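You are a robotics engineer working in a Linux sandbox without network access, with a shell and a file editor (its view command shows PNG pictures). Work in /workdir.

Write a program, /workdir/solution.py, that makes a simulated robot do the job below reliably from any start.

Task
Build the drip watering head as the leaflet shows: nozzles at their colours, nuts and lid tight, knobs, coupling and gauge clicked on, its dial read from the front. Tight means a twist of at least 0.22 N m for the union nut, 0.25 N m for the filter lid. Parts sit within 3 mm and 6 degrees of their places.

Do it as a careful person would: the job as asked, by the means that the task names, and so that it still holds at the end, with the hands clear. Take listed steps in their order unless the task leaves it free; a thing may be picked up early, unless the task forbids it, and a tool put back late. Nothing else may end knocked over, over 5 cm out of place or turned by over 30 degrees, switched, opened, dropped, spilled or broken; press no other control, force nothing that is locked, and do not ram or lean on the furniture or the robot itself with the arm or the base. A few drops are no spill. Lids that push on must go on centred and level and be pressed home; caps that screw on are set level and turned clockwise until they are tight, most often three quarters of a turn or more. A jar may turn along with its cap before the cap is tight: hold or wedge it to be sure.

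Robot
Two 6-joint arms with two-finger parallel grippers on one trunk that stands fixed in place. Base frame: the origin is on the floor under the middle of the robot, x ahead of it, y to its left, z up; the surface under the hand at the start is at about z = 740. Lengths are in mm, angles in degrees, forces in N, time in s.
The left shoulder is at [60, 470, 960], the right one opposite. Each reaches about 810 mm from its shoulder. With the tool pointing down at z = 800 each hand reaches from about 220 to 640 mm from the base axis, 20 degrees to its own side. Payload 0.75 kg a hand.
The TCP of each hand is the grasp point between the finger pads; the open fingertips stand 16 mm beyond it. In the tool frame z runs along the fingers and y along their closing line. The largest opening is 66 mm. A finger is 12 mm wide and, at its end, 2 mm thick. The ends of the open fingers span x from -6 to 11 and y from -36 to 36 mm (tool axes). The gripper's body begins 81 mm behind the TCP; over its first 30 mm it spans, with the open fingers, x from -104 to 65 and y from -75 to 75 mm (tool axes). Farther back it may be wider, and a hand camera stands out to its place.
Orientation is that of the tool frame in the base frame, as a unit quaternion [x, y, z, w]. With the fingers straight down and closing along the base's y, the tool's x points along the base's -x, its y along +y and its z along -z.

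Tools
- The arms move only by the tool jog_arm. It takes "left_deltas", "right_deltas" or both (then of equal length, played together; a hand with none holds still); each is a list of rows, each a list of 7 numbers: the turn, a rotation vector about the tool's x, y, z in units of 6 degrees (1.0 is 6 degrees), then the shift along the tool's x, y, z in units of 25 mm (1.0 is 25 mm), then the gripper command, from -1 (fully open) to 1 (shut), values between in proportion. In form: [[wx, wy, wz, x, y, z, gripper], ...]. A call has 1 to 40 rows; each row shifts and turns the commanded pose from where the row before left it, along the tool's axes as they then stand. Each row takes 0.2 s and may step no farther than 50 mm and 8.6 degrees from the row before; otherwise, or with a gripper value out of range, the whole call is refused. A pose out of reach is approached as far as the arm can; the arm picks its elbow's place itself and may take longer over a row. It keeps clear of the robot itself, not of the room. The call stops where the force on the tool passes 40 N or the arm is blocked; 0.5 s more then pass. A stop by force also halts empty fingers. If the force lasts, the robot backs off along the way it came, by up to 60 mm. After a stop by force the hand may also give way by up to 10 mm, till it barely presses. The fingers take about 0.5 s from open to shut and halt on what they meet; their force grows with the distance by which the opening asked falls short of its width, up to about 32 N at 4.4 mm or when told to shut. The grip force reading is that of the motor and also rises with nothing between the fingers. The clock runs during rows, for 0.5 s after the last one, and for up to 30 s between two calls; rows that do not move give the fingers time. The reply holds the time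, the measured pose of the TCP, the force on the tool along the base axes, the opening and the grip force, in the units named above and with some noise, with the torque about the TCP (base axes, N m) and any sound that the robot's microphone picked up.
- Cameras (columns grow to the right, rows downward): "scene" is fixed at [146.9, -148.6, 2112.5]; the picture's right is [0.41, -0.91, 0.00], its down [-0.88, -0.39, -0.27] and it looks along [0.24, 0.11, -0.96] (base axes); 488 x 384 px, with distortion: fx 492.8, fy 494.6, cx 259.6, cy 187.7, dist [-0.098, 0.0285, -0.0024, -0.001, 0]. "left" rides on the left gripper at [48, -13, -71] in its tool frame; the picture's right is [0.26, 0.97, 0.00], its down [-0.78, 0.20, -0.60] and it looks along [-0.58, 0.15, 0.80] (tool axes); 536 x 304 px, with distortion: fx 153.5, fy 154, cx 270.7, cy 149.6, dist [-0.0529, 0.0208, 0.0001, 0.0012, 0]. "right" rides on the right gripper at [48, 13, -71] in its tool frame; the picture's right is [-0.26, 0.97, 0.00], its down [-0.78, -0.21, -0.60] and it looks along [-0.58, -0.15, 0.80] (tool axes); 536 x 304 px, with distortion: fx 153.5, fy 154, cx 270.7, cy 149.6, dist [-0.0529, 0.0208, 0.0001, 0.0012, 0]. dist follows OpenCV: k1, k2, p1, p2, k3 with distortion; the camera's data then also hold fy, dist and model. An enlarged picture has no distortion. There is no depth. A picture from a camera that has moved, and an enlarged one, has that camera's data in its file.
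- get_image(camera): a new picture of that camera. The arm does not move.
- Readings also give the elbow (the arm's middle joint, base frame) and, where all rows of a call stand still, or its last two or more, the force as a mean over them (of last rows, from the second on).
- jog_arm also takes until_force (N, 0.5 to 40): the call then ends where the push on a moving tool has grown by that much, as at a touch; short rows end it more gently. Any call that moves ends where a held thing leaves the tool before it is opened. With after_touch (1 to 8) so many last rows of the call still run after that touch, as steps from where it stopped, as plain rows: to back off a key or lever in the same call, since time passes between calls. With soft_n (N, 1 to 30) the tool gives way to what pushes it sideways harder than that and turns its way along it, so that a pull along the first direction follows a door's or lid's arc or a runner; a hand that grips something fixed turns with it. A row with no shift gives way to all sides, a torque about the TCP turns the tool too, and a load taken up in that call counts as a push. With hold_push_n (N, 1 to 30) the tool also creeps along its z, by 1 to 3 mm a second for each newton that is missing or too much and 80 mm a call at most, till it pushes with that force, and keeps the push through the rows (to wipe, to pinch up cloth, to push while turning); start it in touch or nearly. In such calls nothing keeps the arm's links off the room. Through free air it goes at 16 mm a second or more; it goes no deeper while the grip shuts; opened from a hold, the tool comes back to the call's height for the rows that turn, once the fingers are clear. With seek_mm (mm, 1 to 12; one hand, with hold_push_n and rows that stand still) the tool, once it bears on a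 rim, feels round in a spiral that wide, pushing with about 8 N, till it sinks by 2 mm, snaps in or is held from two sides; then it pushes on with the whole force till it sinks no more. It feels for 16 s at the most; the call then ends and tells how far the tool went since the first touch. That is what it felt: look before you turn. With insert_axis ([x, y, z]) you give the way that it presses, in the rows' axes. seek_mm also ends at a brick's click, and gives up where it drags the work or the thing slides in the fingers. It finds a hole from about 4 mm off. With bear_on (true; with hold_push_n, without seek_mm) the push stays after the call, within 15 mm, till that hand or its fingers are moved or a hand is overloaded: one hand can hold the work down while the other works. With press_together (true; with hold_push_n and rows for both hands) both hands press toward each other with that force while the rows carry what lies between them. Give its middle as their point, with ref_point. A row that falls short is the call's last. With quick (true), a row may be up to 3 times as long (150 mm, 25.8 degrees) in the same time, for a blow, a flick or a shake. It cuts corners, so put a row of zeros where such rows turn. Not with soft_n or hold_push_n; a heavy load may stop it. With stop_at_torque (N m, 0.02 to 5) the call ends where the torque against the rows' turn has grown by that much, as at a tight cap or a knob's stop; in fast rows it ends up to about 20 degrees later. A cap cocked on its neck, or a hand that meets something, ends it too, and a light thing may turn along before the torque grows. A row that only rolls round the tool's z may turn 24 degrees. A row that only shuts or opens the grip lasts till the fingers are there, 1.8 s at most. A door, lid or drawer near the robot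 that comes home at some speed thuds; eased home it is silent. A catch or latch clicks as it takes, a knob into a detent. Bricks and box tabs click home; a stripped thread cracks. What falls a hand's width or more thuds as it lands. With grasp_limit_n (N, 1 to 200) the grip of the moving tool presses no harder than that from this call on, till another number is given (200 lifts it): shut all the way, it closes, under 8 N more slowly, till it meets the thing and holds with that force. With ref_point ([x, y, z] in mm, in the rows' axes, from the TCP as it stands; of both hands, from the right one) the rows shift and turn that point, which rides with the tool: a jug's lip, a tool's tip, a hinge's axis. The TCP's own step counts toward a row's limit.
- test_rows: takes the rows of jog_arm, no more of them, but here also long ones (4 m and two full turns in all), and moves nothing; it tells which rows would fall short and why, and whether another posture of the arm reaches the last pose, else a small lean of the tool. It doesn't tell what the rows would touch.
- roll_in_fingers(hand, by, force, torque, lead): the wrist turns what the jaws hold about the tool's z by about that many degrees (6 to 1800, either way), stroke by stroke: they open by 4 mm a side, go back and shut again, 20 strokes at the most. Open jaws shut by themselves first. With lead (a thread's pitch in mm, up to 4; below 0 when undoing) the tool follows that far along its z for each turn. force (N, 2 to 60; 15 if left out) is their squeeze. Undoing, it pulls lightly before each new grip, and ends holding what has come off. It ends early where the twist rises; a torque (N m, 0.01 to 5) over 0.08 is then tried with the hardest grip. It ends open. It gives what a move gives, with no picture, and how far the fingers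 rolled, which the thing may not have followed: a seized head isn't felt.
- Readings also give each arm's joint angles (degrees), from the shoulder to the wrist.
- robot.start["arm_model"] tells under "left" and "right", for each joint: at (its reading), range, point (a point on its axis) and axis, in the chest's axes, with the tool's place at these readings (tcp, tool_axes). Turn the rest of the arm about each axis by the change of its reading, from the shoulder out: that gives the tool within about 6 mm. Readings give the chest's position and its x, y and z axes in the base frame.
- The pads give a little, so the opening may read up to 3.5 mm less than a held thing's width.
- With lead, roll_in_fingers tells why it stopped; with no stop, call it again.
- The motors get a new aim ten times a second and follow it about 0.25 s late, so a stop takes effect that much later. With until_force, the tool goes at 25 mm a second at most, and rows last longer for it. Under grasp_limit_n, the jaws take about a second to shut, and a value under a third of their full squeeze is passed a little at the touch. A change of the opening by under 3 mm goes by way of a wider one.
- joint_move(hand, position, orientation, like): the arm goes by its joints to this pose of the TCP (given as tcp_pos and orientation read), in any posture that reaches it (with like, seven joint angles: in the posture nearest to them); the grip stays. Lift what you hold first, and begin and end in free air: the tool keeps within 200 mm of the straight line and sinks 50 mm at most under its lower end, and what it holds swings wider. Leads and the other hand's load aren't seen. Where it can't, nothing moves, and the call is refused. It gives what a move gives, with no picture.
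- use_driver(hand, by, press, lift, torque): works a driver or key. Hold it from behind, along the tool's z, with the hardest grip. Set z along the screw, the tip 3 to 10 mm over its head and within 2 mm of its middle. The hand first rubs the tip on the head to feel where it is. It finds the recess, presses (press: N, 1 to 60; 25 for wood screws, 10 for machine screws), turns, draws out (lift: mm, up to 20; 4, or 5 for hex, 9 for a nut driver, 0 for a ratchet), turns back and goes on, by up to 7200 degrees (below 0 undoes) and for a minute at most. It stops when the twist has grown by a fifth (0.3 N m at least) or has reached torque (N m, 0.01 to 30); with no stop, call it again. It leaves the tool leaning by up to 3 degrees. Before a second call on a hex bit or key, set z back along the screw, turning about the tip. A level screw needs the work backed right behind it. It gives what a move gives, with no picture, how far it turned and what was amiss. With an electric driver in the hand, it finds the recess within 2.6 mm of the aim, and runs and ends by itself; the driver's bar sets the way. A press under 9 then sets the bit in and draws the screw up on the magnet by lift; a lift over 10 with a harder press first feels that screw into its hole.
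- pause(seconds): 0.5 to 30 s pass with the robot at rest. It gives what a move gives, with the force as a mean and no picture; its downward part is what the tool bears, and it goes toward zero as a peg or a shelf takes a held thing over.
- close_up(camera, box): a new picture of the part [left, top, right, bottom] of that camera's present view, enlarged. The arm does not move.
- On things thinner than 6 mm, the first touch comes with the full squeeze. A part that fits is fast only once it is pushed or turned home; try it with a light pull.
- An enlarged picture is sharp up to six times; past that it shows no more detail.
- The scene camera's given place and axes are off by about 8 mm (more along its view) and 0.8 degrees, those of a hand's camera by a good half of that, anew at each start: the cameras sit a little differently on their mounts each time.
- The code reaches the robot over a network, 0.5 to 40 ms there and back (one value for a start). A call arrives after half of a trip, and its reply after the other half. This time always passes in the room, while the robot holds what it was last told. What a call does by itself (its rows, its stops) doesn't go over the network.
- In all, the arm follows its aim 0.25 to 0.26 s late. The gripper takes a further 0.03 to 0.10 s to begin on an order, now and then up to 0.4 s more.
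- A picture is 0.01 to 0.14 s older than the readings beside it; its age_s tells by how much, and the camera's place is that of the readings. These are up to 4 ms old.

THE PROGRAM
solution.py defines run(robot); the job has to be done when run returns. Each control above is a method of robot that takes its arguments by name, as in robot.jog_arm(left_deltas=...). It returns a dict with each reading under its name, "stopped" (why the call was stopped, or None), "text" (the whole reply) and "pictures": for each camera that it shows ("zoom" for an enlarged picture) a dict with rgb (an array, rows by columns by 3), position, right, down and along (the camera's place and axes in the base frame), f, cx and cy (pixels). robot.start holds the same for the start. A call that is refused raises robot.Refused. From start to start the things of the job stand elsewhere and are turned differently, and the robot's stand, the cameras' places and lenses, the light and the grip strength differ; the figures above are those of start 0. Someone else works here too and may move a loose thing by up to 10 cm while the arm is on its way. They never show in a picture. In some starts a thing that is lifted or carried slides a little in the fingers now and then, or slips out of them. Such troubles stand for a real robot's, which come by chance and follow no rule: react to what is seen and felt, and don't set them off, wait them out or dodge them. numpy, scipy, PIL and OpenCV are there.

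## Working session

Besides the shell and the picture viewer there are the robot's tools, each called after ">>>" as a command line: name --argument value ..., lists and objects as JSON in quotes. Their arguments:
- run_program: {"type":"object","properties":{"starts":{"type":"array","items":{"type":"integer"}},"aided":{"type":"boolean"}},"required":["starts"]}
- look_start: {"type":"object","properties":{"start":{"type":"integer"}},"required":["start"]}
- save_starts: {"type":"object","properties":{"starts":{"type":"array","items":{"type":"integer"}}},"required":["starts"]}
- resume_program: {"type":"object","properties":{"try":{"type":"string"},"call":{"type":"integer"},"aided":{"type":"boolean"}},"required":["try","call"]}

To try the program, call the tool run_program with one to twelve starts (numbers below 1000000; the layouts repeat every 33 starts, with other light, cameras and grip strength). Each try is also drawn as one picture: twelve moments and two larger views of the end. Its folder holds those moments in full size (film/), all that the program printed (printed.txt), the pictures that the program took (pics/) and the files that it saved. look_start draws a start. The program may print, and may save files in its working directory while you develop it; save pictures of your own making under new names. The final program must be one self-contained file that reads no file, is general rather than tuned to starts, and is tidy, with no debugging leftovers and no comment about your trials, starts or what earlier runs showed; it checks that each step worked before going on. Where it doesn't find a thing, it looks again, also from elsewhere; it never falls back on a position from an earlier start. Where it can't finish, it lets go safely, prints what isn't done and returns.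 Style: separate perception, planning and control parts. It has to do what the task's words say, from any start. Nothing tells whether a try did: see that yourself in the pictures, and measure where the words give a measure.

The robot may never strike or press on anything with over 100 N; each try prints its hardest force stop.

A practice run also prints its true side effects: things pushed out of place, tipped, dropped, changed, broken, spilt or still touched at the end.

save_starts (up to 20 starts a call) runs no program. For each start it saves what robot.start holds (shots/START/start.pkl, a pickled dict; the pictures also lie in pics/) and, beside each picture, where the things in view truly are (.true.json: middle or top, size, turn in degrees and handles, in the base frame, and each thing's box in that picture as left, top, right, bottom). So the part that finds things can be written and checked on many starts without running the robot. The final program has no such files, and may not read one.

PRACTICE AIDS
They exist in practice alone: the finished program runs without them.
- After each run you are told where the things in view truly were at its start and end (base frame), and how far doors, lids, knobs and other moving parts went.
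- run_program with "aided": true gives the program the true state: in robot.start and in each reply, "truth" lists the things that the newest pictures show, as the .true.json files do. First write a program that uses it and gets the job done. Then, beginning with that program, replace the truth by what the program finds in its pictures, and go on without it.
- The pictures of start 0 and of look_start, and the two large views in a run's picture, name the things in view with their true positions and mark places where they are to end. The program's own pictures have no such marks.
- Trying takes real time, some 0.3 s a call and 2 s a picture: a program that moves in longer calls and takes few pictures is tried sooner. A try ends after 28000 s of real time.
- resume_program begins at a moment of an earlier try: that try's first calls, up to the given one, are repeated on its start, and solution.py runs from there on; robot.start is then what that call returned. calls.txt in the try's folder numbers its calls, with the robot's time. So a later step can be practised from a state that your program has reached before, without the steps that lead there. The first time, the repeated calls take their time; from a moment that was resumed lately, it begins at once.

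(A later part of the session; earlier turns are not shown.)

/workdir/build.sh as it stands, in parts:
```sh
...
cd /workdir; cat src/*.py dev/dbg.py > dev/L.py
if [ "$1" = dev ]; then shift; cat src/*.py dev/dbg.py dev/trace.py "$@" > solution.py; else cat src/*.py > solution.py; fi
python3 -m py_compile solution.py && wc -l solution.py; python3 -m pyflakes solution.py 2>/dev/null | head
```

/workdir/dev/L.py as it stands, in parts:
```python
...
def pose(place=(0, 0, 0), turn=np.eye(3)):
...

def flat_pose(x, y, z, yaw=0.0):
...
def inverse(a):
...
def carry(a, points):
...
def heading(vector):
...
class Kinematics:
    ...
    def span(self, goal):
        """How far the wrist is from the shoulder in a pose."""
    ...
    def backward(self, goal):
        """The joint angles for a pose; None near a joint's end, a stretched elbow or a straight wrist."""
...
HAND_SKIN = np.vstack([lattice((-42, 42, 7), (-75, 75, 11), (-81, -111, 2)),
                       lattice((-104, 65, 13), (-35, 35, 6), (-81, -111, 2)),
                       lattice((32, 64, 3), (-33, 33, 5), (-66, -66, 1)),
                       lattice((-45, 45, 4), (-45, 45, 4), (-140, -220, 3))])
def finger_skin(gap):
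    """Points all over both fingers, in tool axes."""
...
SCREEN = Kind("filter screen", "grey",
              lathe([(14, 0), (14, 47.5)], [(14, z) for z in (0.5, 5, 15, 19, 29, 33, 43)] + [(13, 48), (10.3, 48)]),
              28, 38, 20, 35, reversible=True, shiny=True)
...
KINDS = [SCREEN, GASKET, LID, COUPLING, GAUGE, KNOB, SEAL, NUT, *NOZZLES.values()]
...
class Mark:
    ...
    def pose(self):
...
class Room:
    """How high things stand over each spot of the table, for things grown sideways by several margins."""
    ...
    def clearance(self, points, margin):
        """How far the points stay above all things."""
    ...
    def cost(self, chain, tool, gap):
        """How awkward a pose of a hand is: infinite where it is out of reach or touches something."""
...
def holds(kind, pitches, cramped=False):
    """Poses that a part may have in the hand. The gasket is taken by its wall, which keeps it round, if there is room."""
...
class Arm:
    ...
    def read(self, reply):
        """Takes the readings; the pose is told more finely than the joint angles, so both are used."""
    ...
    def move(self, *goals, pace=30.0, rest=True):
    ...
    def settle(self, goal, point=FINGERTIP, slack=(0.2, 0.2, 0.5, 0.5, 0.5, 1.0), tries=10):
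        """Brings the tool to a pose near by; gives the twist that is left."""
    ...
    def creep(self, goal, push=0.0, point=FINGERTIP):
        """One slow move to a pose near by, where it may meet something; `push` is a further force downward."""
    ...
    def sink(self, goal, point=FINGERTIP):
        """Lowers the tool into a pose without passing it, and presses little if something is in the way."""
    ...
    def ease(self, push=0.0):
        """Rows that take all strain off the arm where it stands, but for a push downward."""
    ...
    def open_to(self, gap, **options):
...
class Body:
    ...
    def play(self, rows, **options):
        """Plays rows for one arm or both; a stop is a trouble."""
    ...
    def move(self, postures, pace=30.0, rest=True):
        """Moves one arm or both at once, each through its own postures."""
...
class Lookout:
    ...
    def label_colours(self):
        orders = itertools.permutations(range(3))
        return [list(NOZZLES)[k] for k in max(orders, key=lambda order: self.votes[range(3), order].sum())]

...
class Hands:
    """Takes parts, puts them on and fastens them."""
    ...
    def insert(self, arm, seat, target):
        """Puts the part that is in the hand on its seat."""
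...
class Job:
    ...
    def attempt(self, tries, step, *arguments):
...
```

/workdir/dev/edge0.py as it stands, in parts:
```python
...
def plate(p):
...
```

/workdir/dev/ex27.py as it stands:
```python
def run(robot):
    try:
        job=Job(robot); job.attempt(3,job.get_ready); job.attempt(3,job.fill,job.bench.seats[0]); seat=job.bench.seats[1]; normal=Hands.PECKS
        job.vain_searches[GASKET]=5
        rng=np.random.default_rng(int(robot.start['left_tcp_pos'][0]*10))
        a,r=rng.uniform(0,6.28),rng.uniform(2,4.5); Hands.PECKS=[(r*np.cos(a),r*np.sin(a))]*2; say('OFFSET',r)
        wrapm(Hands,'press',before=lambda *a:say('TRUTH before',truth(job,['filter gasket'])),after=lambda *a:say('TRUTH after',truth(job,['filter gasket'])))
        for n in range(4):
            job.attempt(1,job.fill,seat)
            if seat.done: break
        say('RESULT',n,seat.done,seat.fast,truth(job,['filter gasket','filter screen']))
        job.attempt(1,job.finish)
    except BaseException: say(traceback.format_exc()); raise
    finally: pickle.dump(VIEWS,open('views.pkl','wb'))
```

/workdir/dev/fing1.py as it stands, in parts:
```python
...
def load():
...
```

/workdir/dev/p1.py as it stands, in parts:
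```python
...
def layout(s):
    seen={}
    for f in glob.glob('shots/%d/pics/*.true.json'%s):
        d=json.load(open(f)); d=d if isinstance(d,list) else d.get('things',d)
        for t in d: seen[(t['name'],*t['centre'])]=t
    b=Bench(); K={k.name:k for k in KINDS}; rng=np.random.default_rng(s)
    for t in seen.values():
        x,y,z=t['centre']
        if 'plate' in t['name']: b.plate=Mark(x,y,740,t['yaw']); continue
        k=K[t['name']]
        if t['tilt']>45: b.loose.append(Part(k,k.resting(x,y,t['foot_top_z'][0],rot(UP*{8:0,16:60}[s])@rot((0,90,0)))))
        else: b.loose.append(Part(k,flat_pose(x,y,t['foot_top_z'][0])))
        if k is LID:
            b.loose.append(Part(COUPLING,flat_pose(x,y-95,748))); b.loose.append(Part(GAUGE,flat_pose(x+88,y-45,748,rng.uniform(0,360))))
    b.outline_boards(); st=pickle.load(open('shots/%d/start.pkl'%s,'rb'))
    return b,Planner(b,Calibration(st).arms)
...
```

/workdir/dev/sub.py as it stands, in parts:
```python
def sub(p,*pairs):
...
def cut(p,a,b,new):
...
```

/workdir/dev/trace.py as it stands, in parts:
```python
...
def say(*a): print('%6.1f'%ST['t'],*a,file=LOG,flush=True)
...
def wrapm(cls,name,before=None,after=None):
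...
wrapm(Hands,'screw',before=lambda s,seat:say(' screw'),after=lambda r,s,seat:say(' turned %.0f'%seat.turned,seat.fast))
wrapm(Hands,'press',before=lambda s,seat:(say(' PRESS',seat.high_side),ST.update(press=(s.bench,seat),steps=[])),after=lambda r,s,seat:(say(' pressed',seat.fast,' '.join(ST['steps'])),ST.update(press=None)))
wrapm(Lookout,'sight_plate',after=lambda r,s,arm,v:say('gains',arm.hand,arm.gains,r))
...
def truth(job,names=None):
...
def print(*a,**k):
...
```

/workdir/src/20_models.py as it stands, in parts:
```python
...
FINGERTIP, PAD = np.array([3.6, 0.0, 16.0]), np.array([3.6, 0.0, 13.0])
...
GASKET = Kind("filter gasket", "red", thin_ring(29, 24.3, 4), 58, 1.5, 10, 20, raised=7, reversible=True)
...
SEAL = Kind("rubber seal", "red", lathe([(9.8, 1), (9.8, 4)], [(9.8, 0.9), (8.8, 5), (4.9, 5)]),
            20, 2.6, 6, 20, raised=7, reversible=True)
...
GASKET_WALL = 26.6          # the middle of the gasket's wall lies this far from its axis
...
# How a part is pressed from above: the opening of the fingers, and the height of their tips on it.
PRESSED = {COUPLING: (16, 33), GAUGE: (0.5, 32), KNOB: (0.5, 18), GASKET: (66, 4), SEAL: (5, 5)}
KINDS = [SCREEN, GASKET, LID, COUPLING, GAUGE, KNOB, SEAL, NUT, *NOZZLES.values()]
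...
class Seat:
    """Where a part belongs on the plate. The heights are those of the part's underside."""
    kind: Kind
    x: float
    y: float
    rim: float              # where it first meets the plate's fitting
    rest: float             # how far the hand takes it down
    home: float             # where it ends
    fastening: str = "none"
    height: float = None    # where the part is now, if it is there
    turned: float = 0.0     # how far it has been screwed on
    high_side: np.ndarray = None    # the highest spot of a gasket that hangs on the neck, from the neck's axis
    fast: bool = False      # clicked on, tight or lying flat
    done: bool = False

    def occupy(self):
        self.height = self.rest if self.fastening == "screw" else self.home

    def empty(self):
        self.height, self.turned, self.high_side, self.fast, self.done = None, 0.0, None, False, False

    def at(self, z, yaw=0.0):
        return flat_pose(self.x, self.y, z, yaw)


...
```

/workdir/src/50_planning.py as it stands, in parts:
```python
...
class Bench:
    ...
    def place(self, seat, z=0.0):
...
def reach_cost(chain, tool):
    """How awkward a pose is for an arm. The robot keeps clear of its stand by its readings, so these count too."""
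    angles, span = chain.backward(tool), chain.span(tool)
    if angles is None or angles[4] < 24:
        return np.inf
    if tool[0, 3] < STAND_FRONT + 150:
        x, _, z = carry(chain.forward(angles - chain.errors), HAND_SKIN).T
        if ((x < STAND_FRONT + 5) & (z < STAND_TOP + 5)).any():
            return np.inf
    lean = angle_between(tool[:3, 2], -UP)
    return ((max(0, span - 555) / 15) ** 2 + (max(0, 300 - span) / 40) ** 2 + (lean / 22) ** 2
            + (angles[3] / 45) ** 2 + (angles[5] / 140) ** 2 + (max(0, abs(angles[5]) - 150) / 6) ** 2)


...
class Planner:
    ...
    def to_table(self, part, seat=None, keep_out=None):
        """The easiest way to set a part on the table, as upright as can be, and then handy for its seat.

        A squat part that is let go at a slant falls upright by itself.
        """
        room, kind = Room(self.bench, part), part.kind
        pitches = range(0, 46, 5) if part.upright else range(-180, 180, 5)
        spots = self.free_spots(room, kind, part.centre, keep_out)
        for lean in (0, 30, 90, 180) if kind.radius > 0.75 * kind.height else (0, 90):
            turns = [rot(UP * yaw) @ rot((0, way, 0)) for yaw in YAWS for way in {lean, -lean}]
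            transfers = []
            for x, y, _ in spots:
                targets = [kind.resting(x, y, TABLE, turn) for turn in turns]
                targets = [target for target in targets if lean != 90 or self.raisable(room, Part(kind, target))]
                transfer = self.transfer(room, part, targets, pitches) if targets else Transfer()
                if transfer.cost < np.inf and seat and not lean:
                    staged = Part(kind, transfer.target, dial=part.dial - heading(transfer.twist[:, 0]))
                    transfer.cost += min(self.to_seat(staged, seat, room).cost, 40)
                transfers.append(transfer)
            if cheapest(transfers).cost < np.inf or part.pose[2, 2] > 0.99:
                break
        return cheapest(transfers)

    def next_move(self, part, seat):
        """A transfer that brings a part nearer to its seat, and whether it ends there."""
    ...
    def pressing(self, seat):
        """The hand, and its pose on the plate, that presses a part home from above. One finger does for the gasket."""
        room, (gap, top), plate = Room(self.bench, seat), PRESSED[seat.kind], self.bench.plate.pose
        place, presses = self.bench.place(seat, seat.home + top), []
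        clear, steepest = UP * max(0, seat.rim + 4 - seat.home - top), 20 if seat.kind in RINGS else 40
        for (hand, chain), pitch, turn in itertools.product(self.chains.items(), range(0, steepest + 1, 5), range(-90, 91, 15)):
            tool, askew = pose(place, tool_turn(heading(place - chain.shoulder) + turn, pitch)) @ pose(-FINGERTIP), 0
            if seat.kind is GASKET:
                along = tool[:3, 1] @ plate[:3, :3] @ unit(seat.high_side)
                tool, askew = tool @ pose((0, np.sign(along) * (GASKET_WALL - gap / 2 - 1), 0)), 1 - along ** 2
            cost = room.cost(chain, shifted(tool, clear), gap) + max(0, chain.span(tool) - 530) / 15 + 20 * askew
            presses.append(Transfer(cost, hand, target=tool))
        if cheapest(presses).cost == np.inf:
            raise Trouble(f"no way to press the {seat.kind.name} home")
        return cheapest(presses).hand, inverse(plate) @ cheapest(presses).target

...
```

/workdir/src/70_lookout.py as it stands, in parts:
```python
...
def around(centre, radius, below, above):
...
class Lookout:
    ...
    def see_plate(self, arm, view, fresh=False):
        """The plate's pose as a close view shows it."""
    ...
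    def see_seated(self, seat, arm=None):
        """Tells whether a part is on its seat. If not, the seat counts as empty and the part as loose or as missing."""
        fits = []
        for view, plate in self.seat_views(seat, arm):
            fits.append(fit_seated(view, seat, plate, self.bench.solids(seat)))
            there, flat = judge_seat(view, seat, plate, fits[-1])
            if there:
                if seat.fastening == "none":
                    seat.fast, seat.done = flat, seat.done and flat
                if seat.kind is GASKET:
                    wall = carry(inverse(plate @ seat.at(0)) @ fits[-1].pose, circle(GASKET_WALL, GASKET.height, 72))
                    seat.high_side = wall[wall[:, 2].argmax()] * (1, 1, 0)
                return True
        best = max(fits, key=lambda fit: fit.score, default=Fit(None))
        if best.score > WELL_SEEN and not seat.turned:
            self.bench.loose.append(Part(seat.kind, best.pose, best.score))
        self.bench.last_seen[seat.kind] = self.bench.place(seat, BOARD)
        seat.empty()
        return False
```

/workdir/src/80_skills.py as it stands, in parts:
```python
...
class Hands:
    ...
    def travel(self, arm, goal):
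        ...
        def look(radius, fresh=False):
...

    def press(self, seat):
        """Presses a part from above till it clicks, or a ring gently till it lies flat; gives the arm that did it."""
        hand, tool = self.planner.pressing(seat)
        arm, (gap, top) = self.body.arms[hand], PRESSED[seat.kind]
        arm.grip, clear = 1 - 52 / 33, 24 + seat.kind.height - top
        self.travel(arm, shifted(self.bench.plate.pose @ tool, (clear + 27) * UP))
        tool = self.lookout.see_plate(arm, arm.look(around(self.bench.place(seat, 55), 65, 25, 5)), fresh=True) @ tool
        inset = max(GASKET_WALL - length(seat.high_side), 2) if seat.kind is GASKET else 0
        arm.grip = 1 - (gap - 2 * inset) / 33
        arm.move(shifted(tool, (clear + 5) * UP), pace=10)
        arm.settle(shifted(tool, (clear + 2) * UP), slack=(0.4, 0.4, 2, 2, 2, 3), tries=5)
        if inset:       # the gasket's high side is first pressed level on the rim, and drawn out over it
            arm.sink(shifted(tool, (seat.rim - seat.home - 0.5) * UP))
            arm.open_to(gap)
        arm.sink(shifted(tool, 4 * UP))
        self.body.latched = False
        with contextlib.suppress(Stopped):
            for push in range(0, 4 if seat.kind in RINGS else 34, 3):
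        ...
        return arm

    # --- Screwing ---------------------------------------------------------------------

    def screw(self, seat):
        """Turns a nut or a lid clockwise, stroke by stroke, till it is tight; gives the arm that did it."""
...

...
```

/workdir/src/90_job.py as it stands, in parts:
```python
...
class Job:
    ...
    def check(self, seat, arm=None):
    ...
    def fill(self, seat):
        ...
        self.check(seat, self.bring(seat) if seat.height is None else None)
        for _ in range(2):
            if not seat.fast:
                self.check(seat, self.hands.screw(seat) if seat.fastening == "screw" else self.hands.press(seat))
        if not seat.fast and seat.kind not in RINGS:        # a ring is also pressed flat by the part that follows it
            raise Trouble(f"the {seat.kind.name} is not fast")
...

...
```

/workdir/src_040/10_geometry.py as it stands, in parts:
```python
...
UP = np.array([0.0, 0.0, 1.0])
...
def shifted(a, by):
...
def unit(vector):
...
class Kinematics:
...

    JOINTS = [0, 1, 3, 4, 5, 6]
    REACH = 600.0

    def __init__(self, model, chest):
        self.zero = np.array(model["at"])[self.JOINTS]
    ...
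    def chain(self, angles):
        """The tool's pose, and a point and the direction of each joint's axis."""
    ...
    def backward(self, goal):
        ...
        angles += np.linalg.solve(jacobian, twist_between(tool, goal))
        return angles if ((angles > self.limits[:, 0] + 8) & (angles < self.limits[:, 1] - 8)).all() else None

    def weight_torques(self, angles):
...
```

View /workdir/runs/041_start13/film.png

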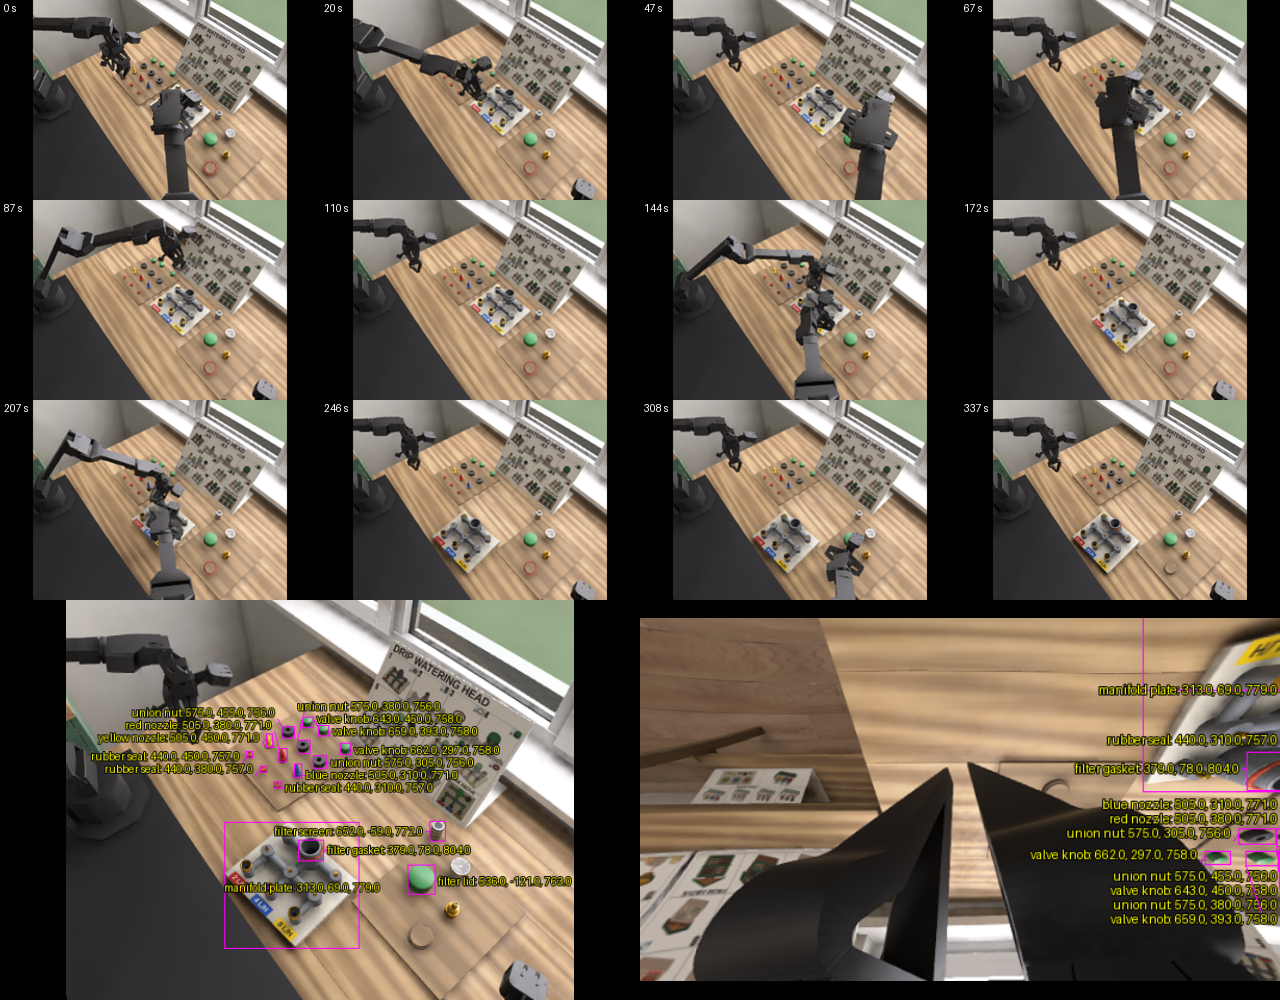

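```bash
cd /workdir && export OMP_NUM_THREADS=1 OPENBLAS_NUM_THREADS=1 && grep 'READY' runs/041_start13/log.txt | cut -c1-900; ls runs/041_start13/*.pkl; cat > dev/st.py <<'EOF'
import sys; sys.path.insert(0,'dev')
from L import *
import L as LL, glob
def thaw(path):
    class U(pickle.Unpickler):
        def persistent_load(s,k): return KINDS[k[1]] if k[0]=='kind' else getattr(LL,k[1])
    return U(open(path,'rb')).load()
def states(run): return sorted(glob.glob('runs/%s/state*.pkl'%run),key=lambda p:int(p.split('state')[-1][:-4]))
EOF
cat > dev/p13.py <<'EOF'
from st import *
job=thaw(states('041_start13')[1]); b=job.bench; part=[p for p in b.loose if p.kind is SCREEN][0]; print(part.pose[:3,3],b.back,b.plate)
room=Room(b,part); ch=job.planner.chains['right']
for pitch in range(30,75,5):
    row=[]
    for turn in (-30,-15,0,15,30):
        hold=next(holds(SCREEN,[pitch])); tool=flat_pose(*part.pose[:3,3],heading(part.pose[:3,3]-ch.shoulder)+turn)@inverse(hold)
        a=ch.backward(tool); f,h=carry(tool,finger_skin(46)),carry(tool,HAND_SKIN)
        row.append('%3.0f a4 %3.0f f%3.0f h%3.0f c%4.1f'%(ch.span(tool),a[4] if a is not None else -1,room.clearance(f,2),room.clearance(h,7),room.cost(ch,tool,46)))
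    print(pitch,' | '.join(row))
print(np.array(ch.limits))
EOF
cd /workdir && PYTHONPATH=$PYTHONPATH:dev python3 dev/p13.py
```

```text
 130.3 READY Mark(x=np.float64(545.4378596116694), y=np.float64(103.94101085768102), z=740.0, yaw=np.float64(-85.6029699166677)) ['red', 'blue', 'yellow'] 17 ['lid 1.00 [ 536 -119  763]', 'knob 1.00 [662 301 757]', 'nut 1.00 [573 307 763]', 'nut 1.00 [571 457 759]', 'nut 1.00 [571 383 761]', 'seal 1.00 [439 452 752]', 'seal 1.00 [439 381 754]', 'seal 1.00 [440 310 750]', 'knob 1.00 [642 453 755]', 'gasket 0.98 [ 449 -208  755]', 'screen 0.98 [653 -56 772]', 'knob 0.97 [658 397 756]', 'gauge 0.93 [ 622 -157  767]', 'coupling 0.90 [ 539 -214  773]', 'nozzle 0.85 [506 310 764]', 'nozzle 0.81 [504 453 767]', 'nozzle 0.76 [501 378 775]'] [(array([ 380.41, -592.35]), array([683.37, -35.1 ])), (array([389.04, 231.96]), array([716.62, 830.09]))]
runs/041_start13/state143.pkl
runs/041_start13/state149.pkl
runs/041_start13/state155.pkl
runs/041_start13/state73.pkl
runs/041_start13/views.pkl
[653.29 -55.51 747.99] 716.617175109428 Mark(x=np.float64(313.08138736376156), y=np.float64(68.29131348483713), z=740.0, yaw=np.float64(-82.76203074157047))
30 637 a4  -1 f 44 h 50 c inf | 625 a4  -1 f 44 h 62 c inf | 621 a4  -1 f 44 h 62 c inf | 625 a4  -1 f 44 h 45 c inf | 637 a4  -1 f 44 h 45 c inf
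35 624 a4  -1 f 44 h 42 c inf | 610 a4  -1 f 44 h 53 c inf | 605 a4  -1 f 44 h 53 c inf | 610 a4  -1 f 44 h 37 c inf | 623 a4  -1 f 44 h 37 c inf
40 611 a4  -1 f 44 h 33 c inf | 595 a4  -1 f 44 h 33 c inf | 590 a4  -1 f 44 h 33 c inf | 595 a4  -1 f 44 h 29 c inf | 611 a4  -1 f 44 h 29 c inf
45 601 a4  -1 f 43 h 25 c inf | 582 a4  -1 f 43 h 25 c inf | 576 a4  -1 f 42 h 25 c inf | 582 a4  -1 f 43 h 20 c inf | 600 a4  -1 f 43 h 20 c inf
50 591 a4  -1 f 43 h 16 c inf | 571 a4  -1 f 43 h 16 c inf | 564 a4  15 f 36 h 16 c inf | 571 a4  -1 f 43 h 11 c inf | 591 a4  -1 f 43 h 11 c inf
55 583 a4  -1 f 43 h  8 c inf | 561 a4  19 f 43 h  8 c inf | 553 a4  -1 f 30 h  8 c inf | 561 a4  19 f 37 h  3 c inf | 583 a4  -1 f 43 h  3 c inf
60 576 a4  -1 f 43 h -1 c inf | 553 a4  17 f 43 h -1 c inf | 545 a4  -1 f 24 h -1 c inf | 553 a4  17 f 30 h -6 c inf | 576 a4  -1 f 43 h -6 c inf
65 572 a4  -1 f 43 h-10 c inf | 547 a4  20 f 43 h-10 c inf | 538 a4  -1 f 17 h-10 c inf | 547 a4  20 f 17 h-15 c inf | 571 a4  -1 f 43 h-15 c inf
70 568 a4  -1 f 43 h-18 c inf | 543 a4  -1 f 43 h-14 c inf | 533 a4  -1 f 10 h-14 c inf | 543 a4  -1 f 10 h-23 c inf | 568 a4  -1 f 43 h-23 c inf
[[-175.  175.]
 [-104.   70.]
 [   2.  178.]
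 [-175.  175.]
 [-105.  126.]
 [-175.  175.]]
```

```bash
cd /workdir && export OMP_NUM_THREADS=1 OPENBLAS_NUM_THREADS=1 && cat > dev/p13.py <<'EOF'
from st import *
job=thaw(states('041_start13')[1]); b=job.bench; part=[p for p in b.loose if p.kind is SCREEN][0]
room=Room(b,part); ch=job.planner.chains['right']; print(ch.errors,ch.links,ch.bend,ch.zero); lim=ch.limits.copy(); ch.limits=lim*3+(-50,0); ch.REACH=615
for pitch in range(35,60,5):
    row=[]
    for turn in (0,10,20,30):
        hold=next(holds(SCREEN,[pitch])); tool=flat_pose(*part.pose[:3,3],heading(part.pose[:3,3]-ch.shoulder)+turn)@inverse(hold)
        a=ch.backward(tool)
        row.append('%3.0f %s'%(ch.span(tool),a.round() if a is not None else None))
    print(pitch,' | '.join(row))
import json
for s in range(33):
    T={}
    for f in glob.glob('shots/%d/pics/*.true.json'%s):
        d=json.load(open(f)); d=d if isinstance(d,list) else d.get('things',d)
        for t in d: T.setdefault((t['name'],tuple(t['centre'])),t)
    out=[]
    for (n,c),t in T.items():
        r=min(np.hypot(c[0]-60,c[1]-470),np.hypot(c[0]-60,c[1]+470))
        if r>620 and 'plate' not in n or 'screen' in n: out.append('%s %s r%.0f'%(n.split()[-1],list(map(int,c)),r))
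    print(s,'; '.join(out))
EOF
cd /workdir && python3 dev/p13.py
```

```text
[ 0.26  0.29 -0.32 -0.17 -0.05 -1.79] [305.88 300.02] 52.89760305195058 [54.45 27.75 64.12  0.01 89.14 54.11]/workdir/dev/L.py:155: RuntimeWarning: invalid value encountered in arccos
  angles[2] += np.degrees(np.arccos((span ** 2 - upper ** 2 - lower ** 2) / (2 * upper * lower))) - self.bend
numpy/linalg/_linalg.py:2431: RuntimeWarning: invalid value encountered in det
  r = _umath_linalg.det(a, signature=signature)
Traceback (most recent call last):
  File "/workdir/dev/p13.py", line 8, in <module>
    a=ch.backward(tool)
  File "/workdir/dev/L.py", line 167, in backward
    angles += np.linalg.solve(jacobian, twist_between(tool, goal))
                                        ~~~~~~~~~~~~~^^^^^^^^^^^^
  File "/workdir/dev/L.py", line 70, in twist_between
    return np.r_[b[:3, 3] - a[:3, 3], rotvec(b[:3, :3] @ a[:3, :3].T)]
                                      ~~~~~~^^^^^^^^^^^^^^^^^^^^^^^^^
  File "/workdir/dev/L.py", line 39, in rotvec
    return Rotation.from_matrix(matrix).as_rotvec(degrees=True)
           ~~~~~~~~~~~~~~~~~~~~^^^^^^^^
  File "scipy/spatial/transform/_rotation.pyx", line 1159, in scipy.spatial.transform._rotation.Rotation.from_matrix
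numpy.linalg.LinAlgError: SVD did not converge
```

```bash
cd /workdir && export OMP_NUM_THREADS=1 OPENBLAS_NUM_THREADS=1 && sed -i 's/ch.REACH=615/ch.REACH=605/' dev/p13.py && python3 dev/p13.py 2>&1 | cut -c1-260
```

```text
[ 0.26  0.29 -0.32 -0.17 -0.05 -1.79] [305.88 300.02] 52.89760305195058 [54.45 27.75 64.12  0.01 89.14 54.11]
35 605 [35. 75. 18. -0. 52. -0.] | 607 None | 613 None | 623 None
40 590 [35. 66. 38. -0. 36. -0.] | 592 [ 33.  67.  36.  13.  39. -19.] | 600 [ 31.  71.  28.  22.  46. -35.] | 611 None
45 576 [35. 63. 47. -0. 25. -0.] | 579 [ 32.  64.  46.  19.  28. -26.] | 587 [ 30.  66.  40.  31.  36. -44.] | 600 [ 28.  73.  27.  35.  48. -53.]
50 564 [35. 61. 54. -0. 15. -0.] | 567 [ 32.  62.  52.  31.  19. -38.] | 576 [ 29.  64.  47.  43.  29. -57.] | 591 [ 27.  69.  37.  46.  41. -65.]
55 553 None | 557 [ 32.  61.  58.  55.  13. -62.] | 567 [ 29.  63.  53.  61.  24. -74.] | 583 [ 26.  68.  43.  58.  37. -77.]
0 screen [617, -327, 772] r575; knob [655, 245, 758] r636
1 screen [650, -81, 772] r707; knob [693, 450, 758] r633; knob [693, 380, 758] r639; knob [693, 310, 758] r653; lid [578, -125, 763] r622
2 screen [580, -333, 772] r538
3 screen [408, -143, 772] r478; knob [661, 251, 758] r640
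4 screen [429, -425, 772] r372; knob [643, 230, 758] r630; knob [633, 179, 758] r643
5 screen [308, -200, 764] r367
6 screen [334, 84, 764] r473
7 screen [624, -86, 772] r682
8 screen [688, -377, 754] r635; knob [643, 230, 758] r630; knob [643, 160, 758] r660
9 screen [564, -212, 772] r566; knob [643, 230, 758] r630; knob [625, 171, 758] r639
10 screen [287, -171, 764] r375; knob [694, 362, 758] r643; knob [693, 280, 758] r661; nut [625, 205, 756] r624; knob [693, 220, 758] r681
11 screen [599, 183, 764] r611; knob [660, 308, 758] r621
12 screen [469, -405, 772] r414; knob [643, 210, 758] r638
13 screen [652, -59, 772] r721; knob [662, 297, 758] r626
14 screen [445, -147, 772] r503; knob [643, 249, 758] r623
15 screen [332, -119, 764] r444
16 screen [349, -183, 754] r407; knob [640, 249, 758] r621
17 screen [648, -263, 772] r623; knob [688, 455, 758] r628; knob [688, 385, 758] r634; knob [689, 315, 758] r648; lid [594, -123, 763] r637
18 screen [617, -118, 772] r659
19 screen [505, -212, 772] r514; knob [657, 227, 758] r645; knob [643, 160, 758] r660
20 screen [361, -187, 764] r413
21 screen [389, -123, 772] r478
22 screen [327, -211, 764] r372; knob [643, 230, 758] r630; knob [643, 160, 758] r660
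23 screen [350, 122, 764] r453
24 screen [336, 70, 764] r486
25 screen [643, -281, 772] r613
26 screen [342, -150, 764] r427
27 screen [562, -333, 772] r520
28 screen [379, -7, 764] r562
29 screen [586, 37, 764] r681; knob [686, 369, 758] r634; knob [704, 270, 758] r674; knob [693, 210, 758] r684
30 screen [370, 40, 764] r530; knob [650, 278, 758] r620
31 screen [423, -349, 772] r383; knob [661, 246, 758] r641
32 screen [635, -337, 772] r590; knob [643, 210, 758] r638
```

```bash
cd /workdir && export OMP_NUM_THREADS=1 OPENBLAS_NUM_THREADS=1 && python3 - <<'EOF'
exec(open('dev/sub.py').read())
sub('src/10_geometry.py','''    REACH = 600.0
''','''    REACH = 600.0
    MARGINS = np.array([8, 2, 8, 8, 8, 8])      # how far the joints keep from their ends
''','''        return angles if ((angles > self.limits[:, 0] + 8) & (angles < self.limits[:, 1] - 8)).all() else None
''','''        both = np.array([angles, angles - self.errors])
        return angles if ((both > self.limits[:, 0] + self.MARGINS) & (both < self.limits[:, 1] - self.MARGINS)).all() else None
''')
sub('src/50_planning.py','''    if angles is None or angles[4] < 24:
''','''    if angles is None or angles[4] < 14:
''','''    return ((max(0, span - 555) / 15) ** 2 + (max(0, 300 - span) / 40) ** 2 + (lean / 22) ** 2
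            + (angles[3] / 45) ** 2 + (angles[5] / 140) ** 2 + (max(0, abs(angles[5]) - 150) / 6) ** 2)
''','''    shoulder = angles[1] + max(0, -chain.errors[1]) - chain.limits[1, 1]
    excesses = (span - 555) / 15, (300 - span) / 40, shoulder + 9, 25 - angles[4], (abs(angles[5]) - 150) / 6
    return (np.maximum(excesses, 0) ** 2).sum() + (lean / 22) ** 2 + (angles[3] / 45) ** 2 + (angles[5] / 140) ** 2
''','pitches = range(0, 46, 5) if part.upright','pitches = range(0, 51, 5) if part.upright')
sub('src/20_models.py','''    high_side: np.ndarray = None    # the highest spot of a gasket that hangs on the neck, from the neck's axis
''','''    low_side: np.ndarray = None     # the way from the neck to the lowest spot of a gasket that hangs on it
''','self.high_side','self.low_side','GASKET: (66, 4)','GASKET: (66, 0)')
cut('src/70_lookout.py','                    wall = carry(','                return True','''                    seat.low_side = unit((inverse(plate) @ fits[-1].pose)[:3, 2] * (1, 1, 0))
''')
sub('src/50_planning.py','''that presses a part home from above. One finger does for the gasket."""''','''that presses a part home from above; for the gasket, one that straddles it."""''',
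'''                along = tool[:3, 1] @ plate[:3, :3] @ unit(seat.high_side)
                tool, askew = tool @ pose((0, np.sign(along) * (GASKET_WALL - gap / 2 - 1), 0)), 1 - along ** 2
''','''                along = tool[:3, 1] @ plate[:3, :3] @ seat.low_side
                tool, askew = tool @ pose((0, 4 * np.sign(along), 0)), 1 - along ** 2
''','+ 20 * askew','+ 40 * askew')
cut('src/80_skills.py','    def press(self, seat):','    # --- Screwing','''    def reach_over(self, seat):
        """Brings a hand over a part on its seat; gives the arm, its pose when the part is home, and one clear above it."""
        hand, tool = self.planner.pressing(seat)
        arm, (gap, top) = self.body.arms[hand], PRESSED[seat.kind]
        arm.grip, clear = 1 - 52 / 33, 20 + seat.kind.height - top
        self.travel(arm, shifted(self.bench.plate.pose @ tool, (clear + 25) * UP))
        tool = self.lookout.see_plate(arm, arm.look(around(self.bench.place(seat, 55), 65, 25, 5)), fresh=True) @ tool
        arm.grip = 1 - gap / 33
        arm.move(shifted(tool, (clear + 3) * UP), pace=10)
        arm.settle(shifted(tool, clear * UP), slack=(0.4, 0.4, 2, 2, 2, 3), tries=5)
        return arm, tool, shifted(tool, (clear + 20) * UP)

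    def press(self, seat):
        """Presses a part from above till it clicks, or a seal gently till it lies flat; gives the arm that did it."""
        arm, tool, above = self.reach_over(seat)
        arm.sink(shifted(tool, 4 * UP))
        self.body.latched = False
        with contextlib.suppress(Stopped):
            for push in range(0, 4 if seat.kind is SEAL else 34, 3):
                arm.creep(shifted(tool, -UP), push)
                if self.body.latched or arm.force > 35:
                    break
        self.body.play({arm: arm.ease()})
        arm.move(above, pace=10)
        arm.open_to(52)
        seat.fast = self.body.latched
        return arm

    def level(self, seat):
        """Pushes the low side of a gasket that hangs on the neck inward and up, so that the other side comes off the rim."""
        arm, tool, above = self.reach_over(seat)
        inward = unit((self.bench.place(seat) - carry(tool, FINGERTIP)) @ tool[:3, 1] * tool[:3, 1])
        arm.sink(tool)
        for way, height in ((10.5, 0), (10.5, 5), (10.5, 10), (3, 10)):
            arm.creep(shifted(tool, way * inward + height * UP))
        arm.move(shifted(above, 3 * inward), pace=10)
        return arm

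''')
sub('src/90_job.py','''        for _ in range(2):
            if not seat.fast:
                self.check(seat, self.hands.screw(seat) if seat.fastening == "screw" else self.hands.press(seat))
''','''        fasten = self.hands.level if seat.kind is GASKET else self.hands.screw if seat.fastening == "screw" else self.hands.press
        for _ in range(2):
            if not seat.fast:
                self.check(seat, fasten(seat))
''')
sub('dev/trace.py',"wrapm(Hands,'press',before=lambda s,seat:(say(' PRESS',seat.high_side)","for _n in ('press','level'): wrapm(Hands,_n,before=lambda s,seat:(say(' PRESS',seat.low_side)")
sub('dev/ex27.py',"wrapm(Hands,'press'","wrapm(Hands,'level'","rng.uniform(2,4.5)","rng.uniform(2,4.5)")
EOF
./build.sh dev dev/ex27.py; cat > dev/p13.py <<'EOF'
from st import *
job=thaw(states('041_start13')[1]); b=job.bench; part=[p for p in b.loose if p.kind is SCREEN][0]
ch=job.planner.chains['right']
for e in (-4,-2,0,2):
    ch.errors[1]=e
    try:
        t,last=job.planner.next_move(part,b.seats[0]); tool=part.pose@t.twist@inverse(t.hold); print(e,t.cost,last,t.hand,ch.backward(tool).round(),ch.span(tool),t.target[:3,3])
    except Trouble as x: print(e,x)
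E=[]
for r in sorted(glob.glob('runs/0[34][1478]_*')):
    try: j=thaw(states(r[5:])[-1]); E+=[c.errors[1] for c in j.planner.chains.values()]
    except Exception as x: pass
print(np.sort(np.round(E,1)))
EOF
python3 dev/p13.py
```

```text
2675 solution.py
-4 47.038977923235294 False right [ 36.  63.  47. -10.  26.  14.] 576.5058266605098 [495.  40. 740.]
-2 27.722838176018985 False right [ 36.  63.  47. -10.  26.  14.] 576.5058266605098 [495.  40. 740.]
0 16.4066984288027 False right [ 36.  63.  47. -10.  26.  14.] 576.5058266605098 [495.  40. 740.]
2 16.4066984288027 False right [ 36.  63.  47. -10.  26.  14.] 576.5058266605098 [495.  40. 740.]
[-1.7 -1.1 -0.7 -0.7 -0.7 -0.6 -0.6 -0.6 -0.6 -0.6 -0.6 -0.6 -0.6 -0.5 -0.5 -0.5 -0.5 -0.5 -0.5 -0.5 -0.4 -0.4 -0.4 -0.4 -0.4 -0.4 -0.4 -0.4 -0.3 -0.3 -0.3 -0.3 -0.3 -0.3 -0.2 -0.2 -0.2 -0.2 -0.2
 -0.2 -0.2 -0.2 -0.2 -0.2 -0.2 -0.2 -0.2 -0.2 -0.1 -0.1 -0.1 -0.1 -0.1 -0.1 -0.1  0.  -0.   0.  -0.   0.  -0.   0.   0.  -0.  -0.   0.1  0.1  0.1  0.1  0.1  0.1  0.1  0.2  0.2  0.2  0.2  0.2  0.2
  0.2  0.2  0.2  0.2  0.2  0.3  0.3  0.3  0.3  0.4  0.4  0.4  0.4  0.4  0.4  0.5  0.6  0.6  0.6  0.6  0.7  0.8]
```

```bash
cd /workdir && python3 - <<'EOF'
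exec(open('dev/sub.py').read())
sub('src/10_geometry.py','[8, 2, 8, 8, 8, 8]','[8, 4, 8, 8, 8, 8]','''        both = np.array([angles, angles - self.errors])
        return angles if ((both > self.limits[:, 0] + self.MARGINS) & (both < self.limits[:, 1] - self.MARGINS)).all() else None
''','''        return angles if (np.minimum(angles - self.limits[:, 0], self.limits[:, 1] - angles) > self.MARGINS).all() else None
''')
sub('src/50_planning.py','''    shoulder = angles[1] + max(0, -chain.errors[1]) - chain.limits[1, 1]
    excesses = (span - 555) / 15, (300 - span) / 40, shoulder + 9, 25 - angles[4], (abs(angles[5]) - 150) / 6
''','''    excesses = ((span - 555) / 15, (300 - span) / 40, angles[1] + 9 - chain.limits[1, 1],
                25 - angles[4], (abs(angles[5]) - 150) / 6)
''')
sub('dev/ex27.py',"        job.attempt(1,job.finish)","""        if seat.done and not seat.fast:
            Hands.PECKS=normal; job.attempt(2,job.fill,job.bench.seats[2]); say('RESULT lid',job.bench.seats[2].done,truth(job,['filter gasket','filter lid']))
        job.attempt(1,job.finish)""","range(4)","range(3)")
EOF
./build.sh dev dev/ex27.py
```

```text
2676 solution.py
```

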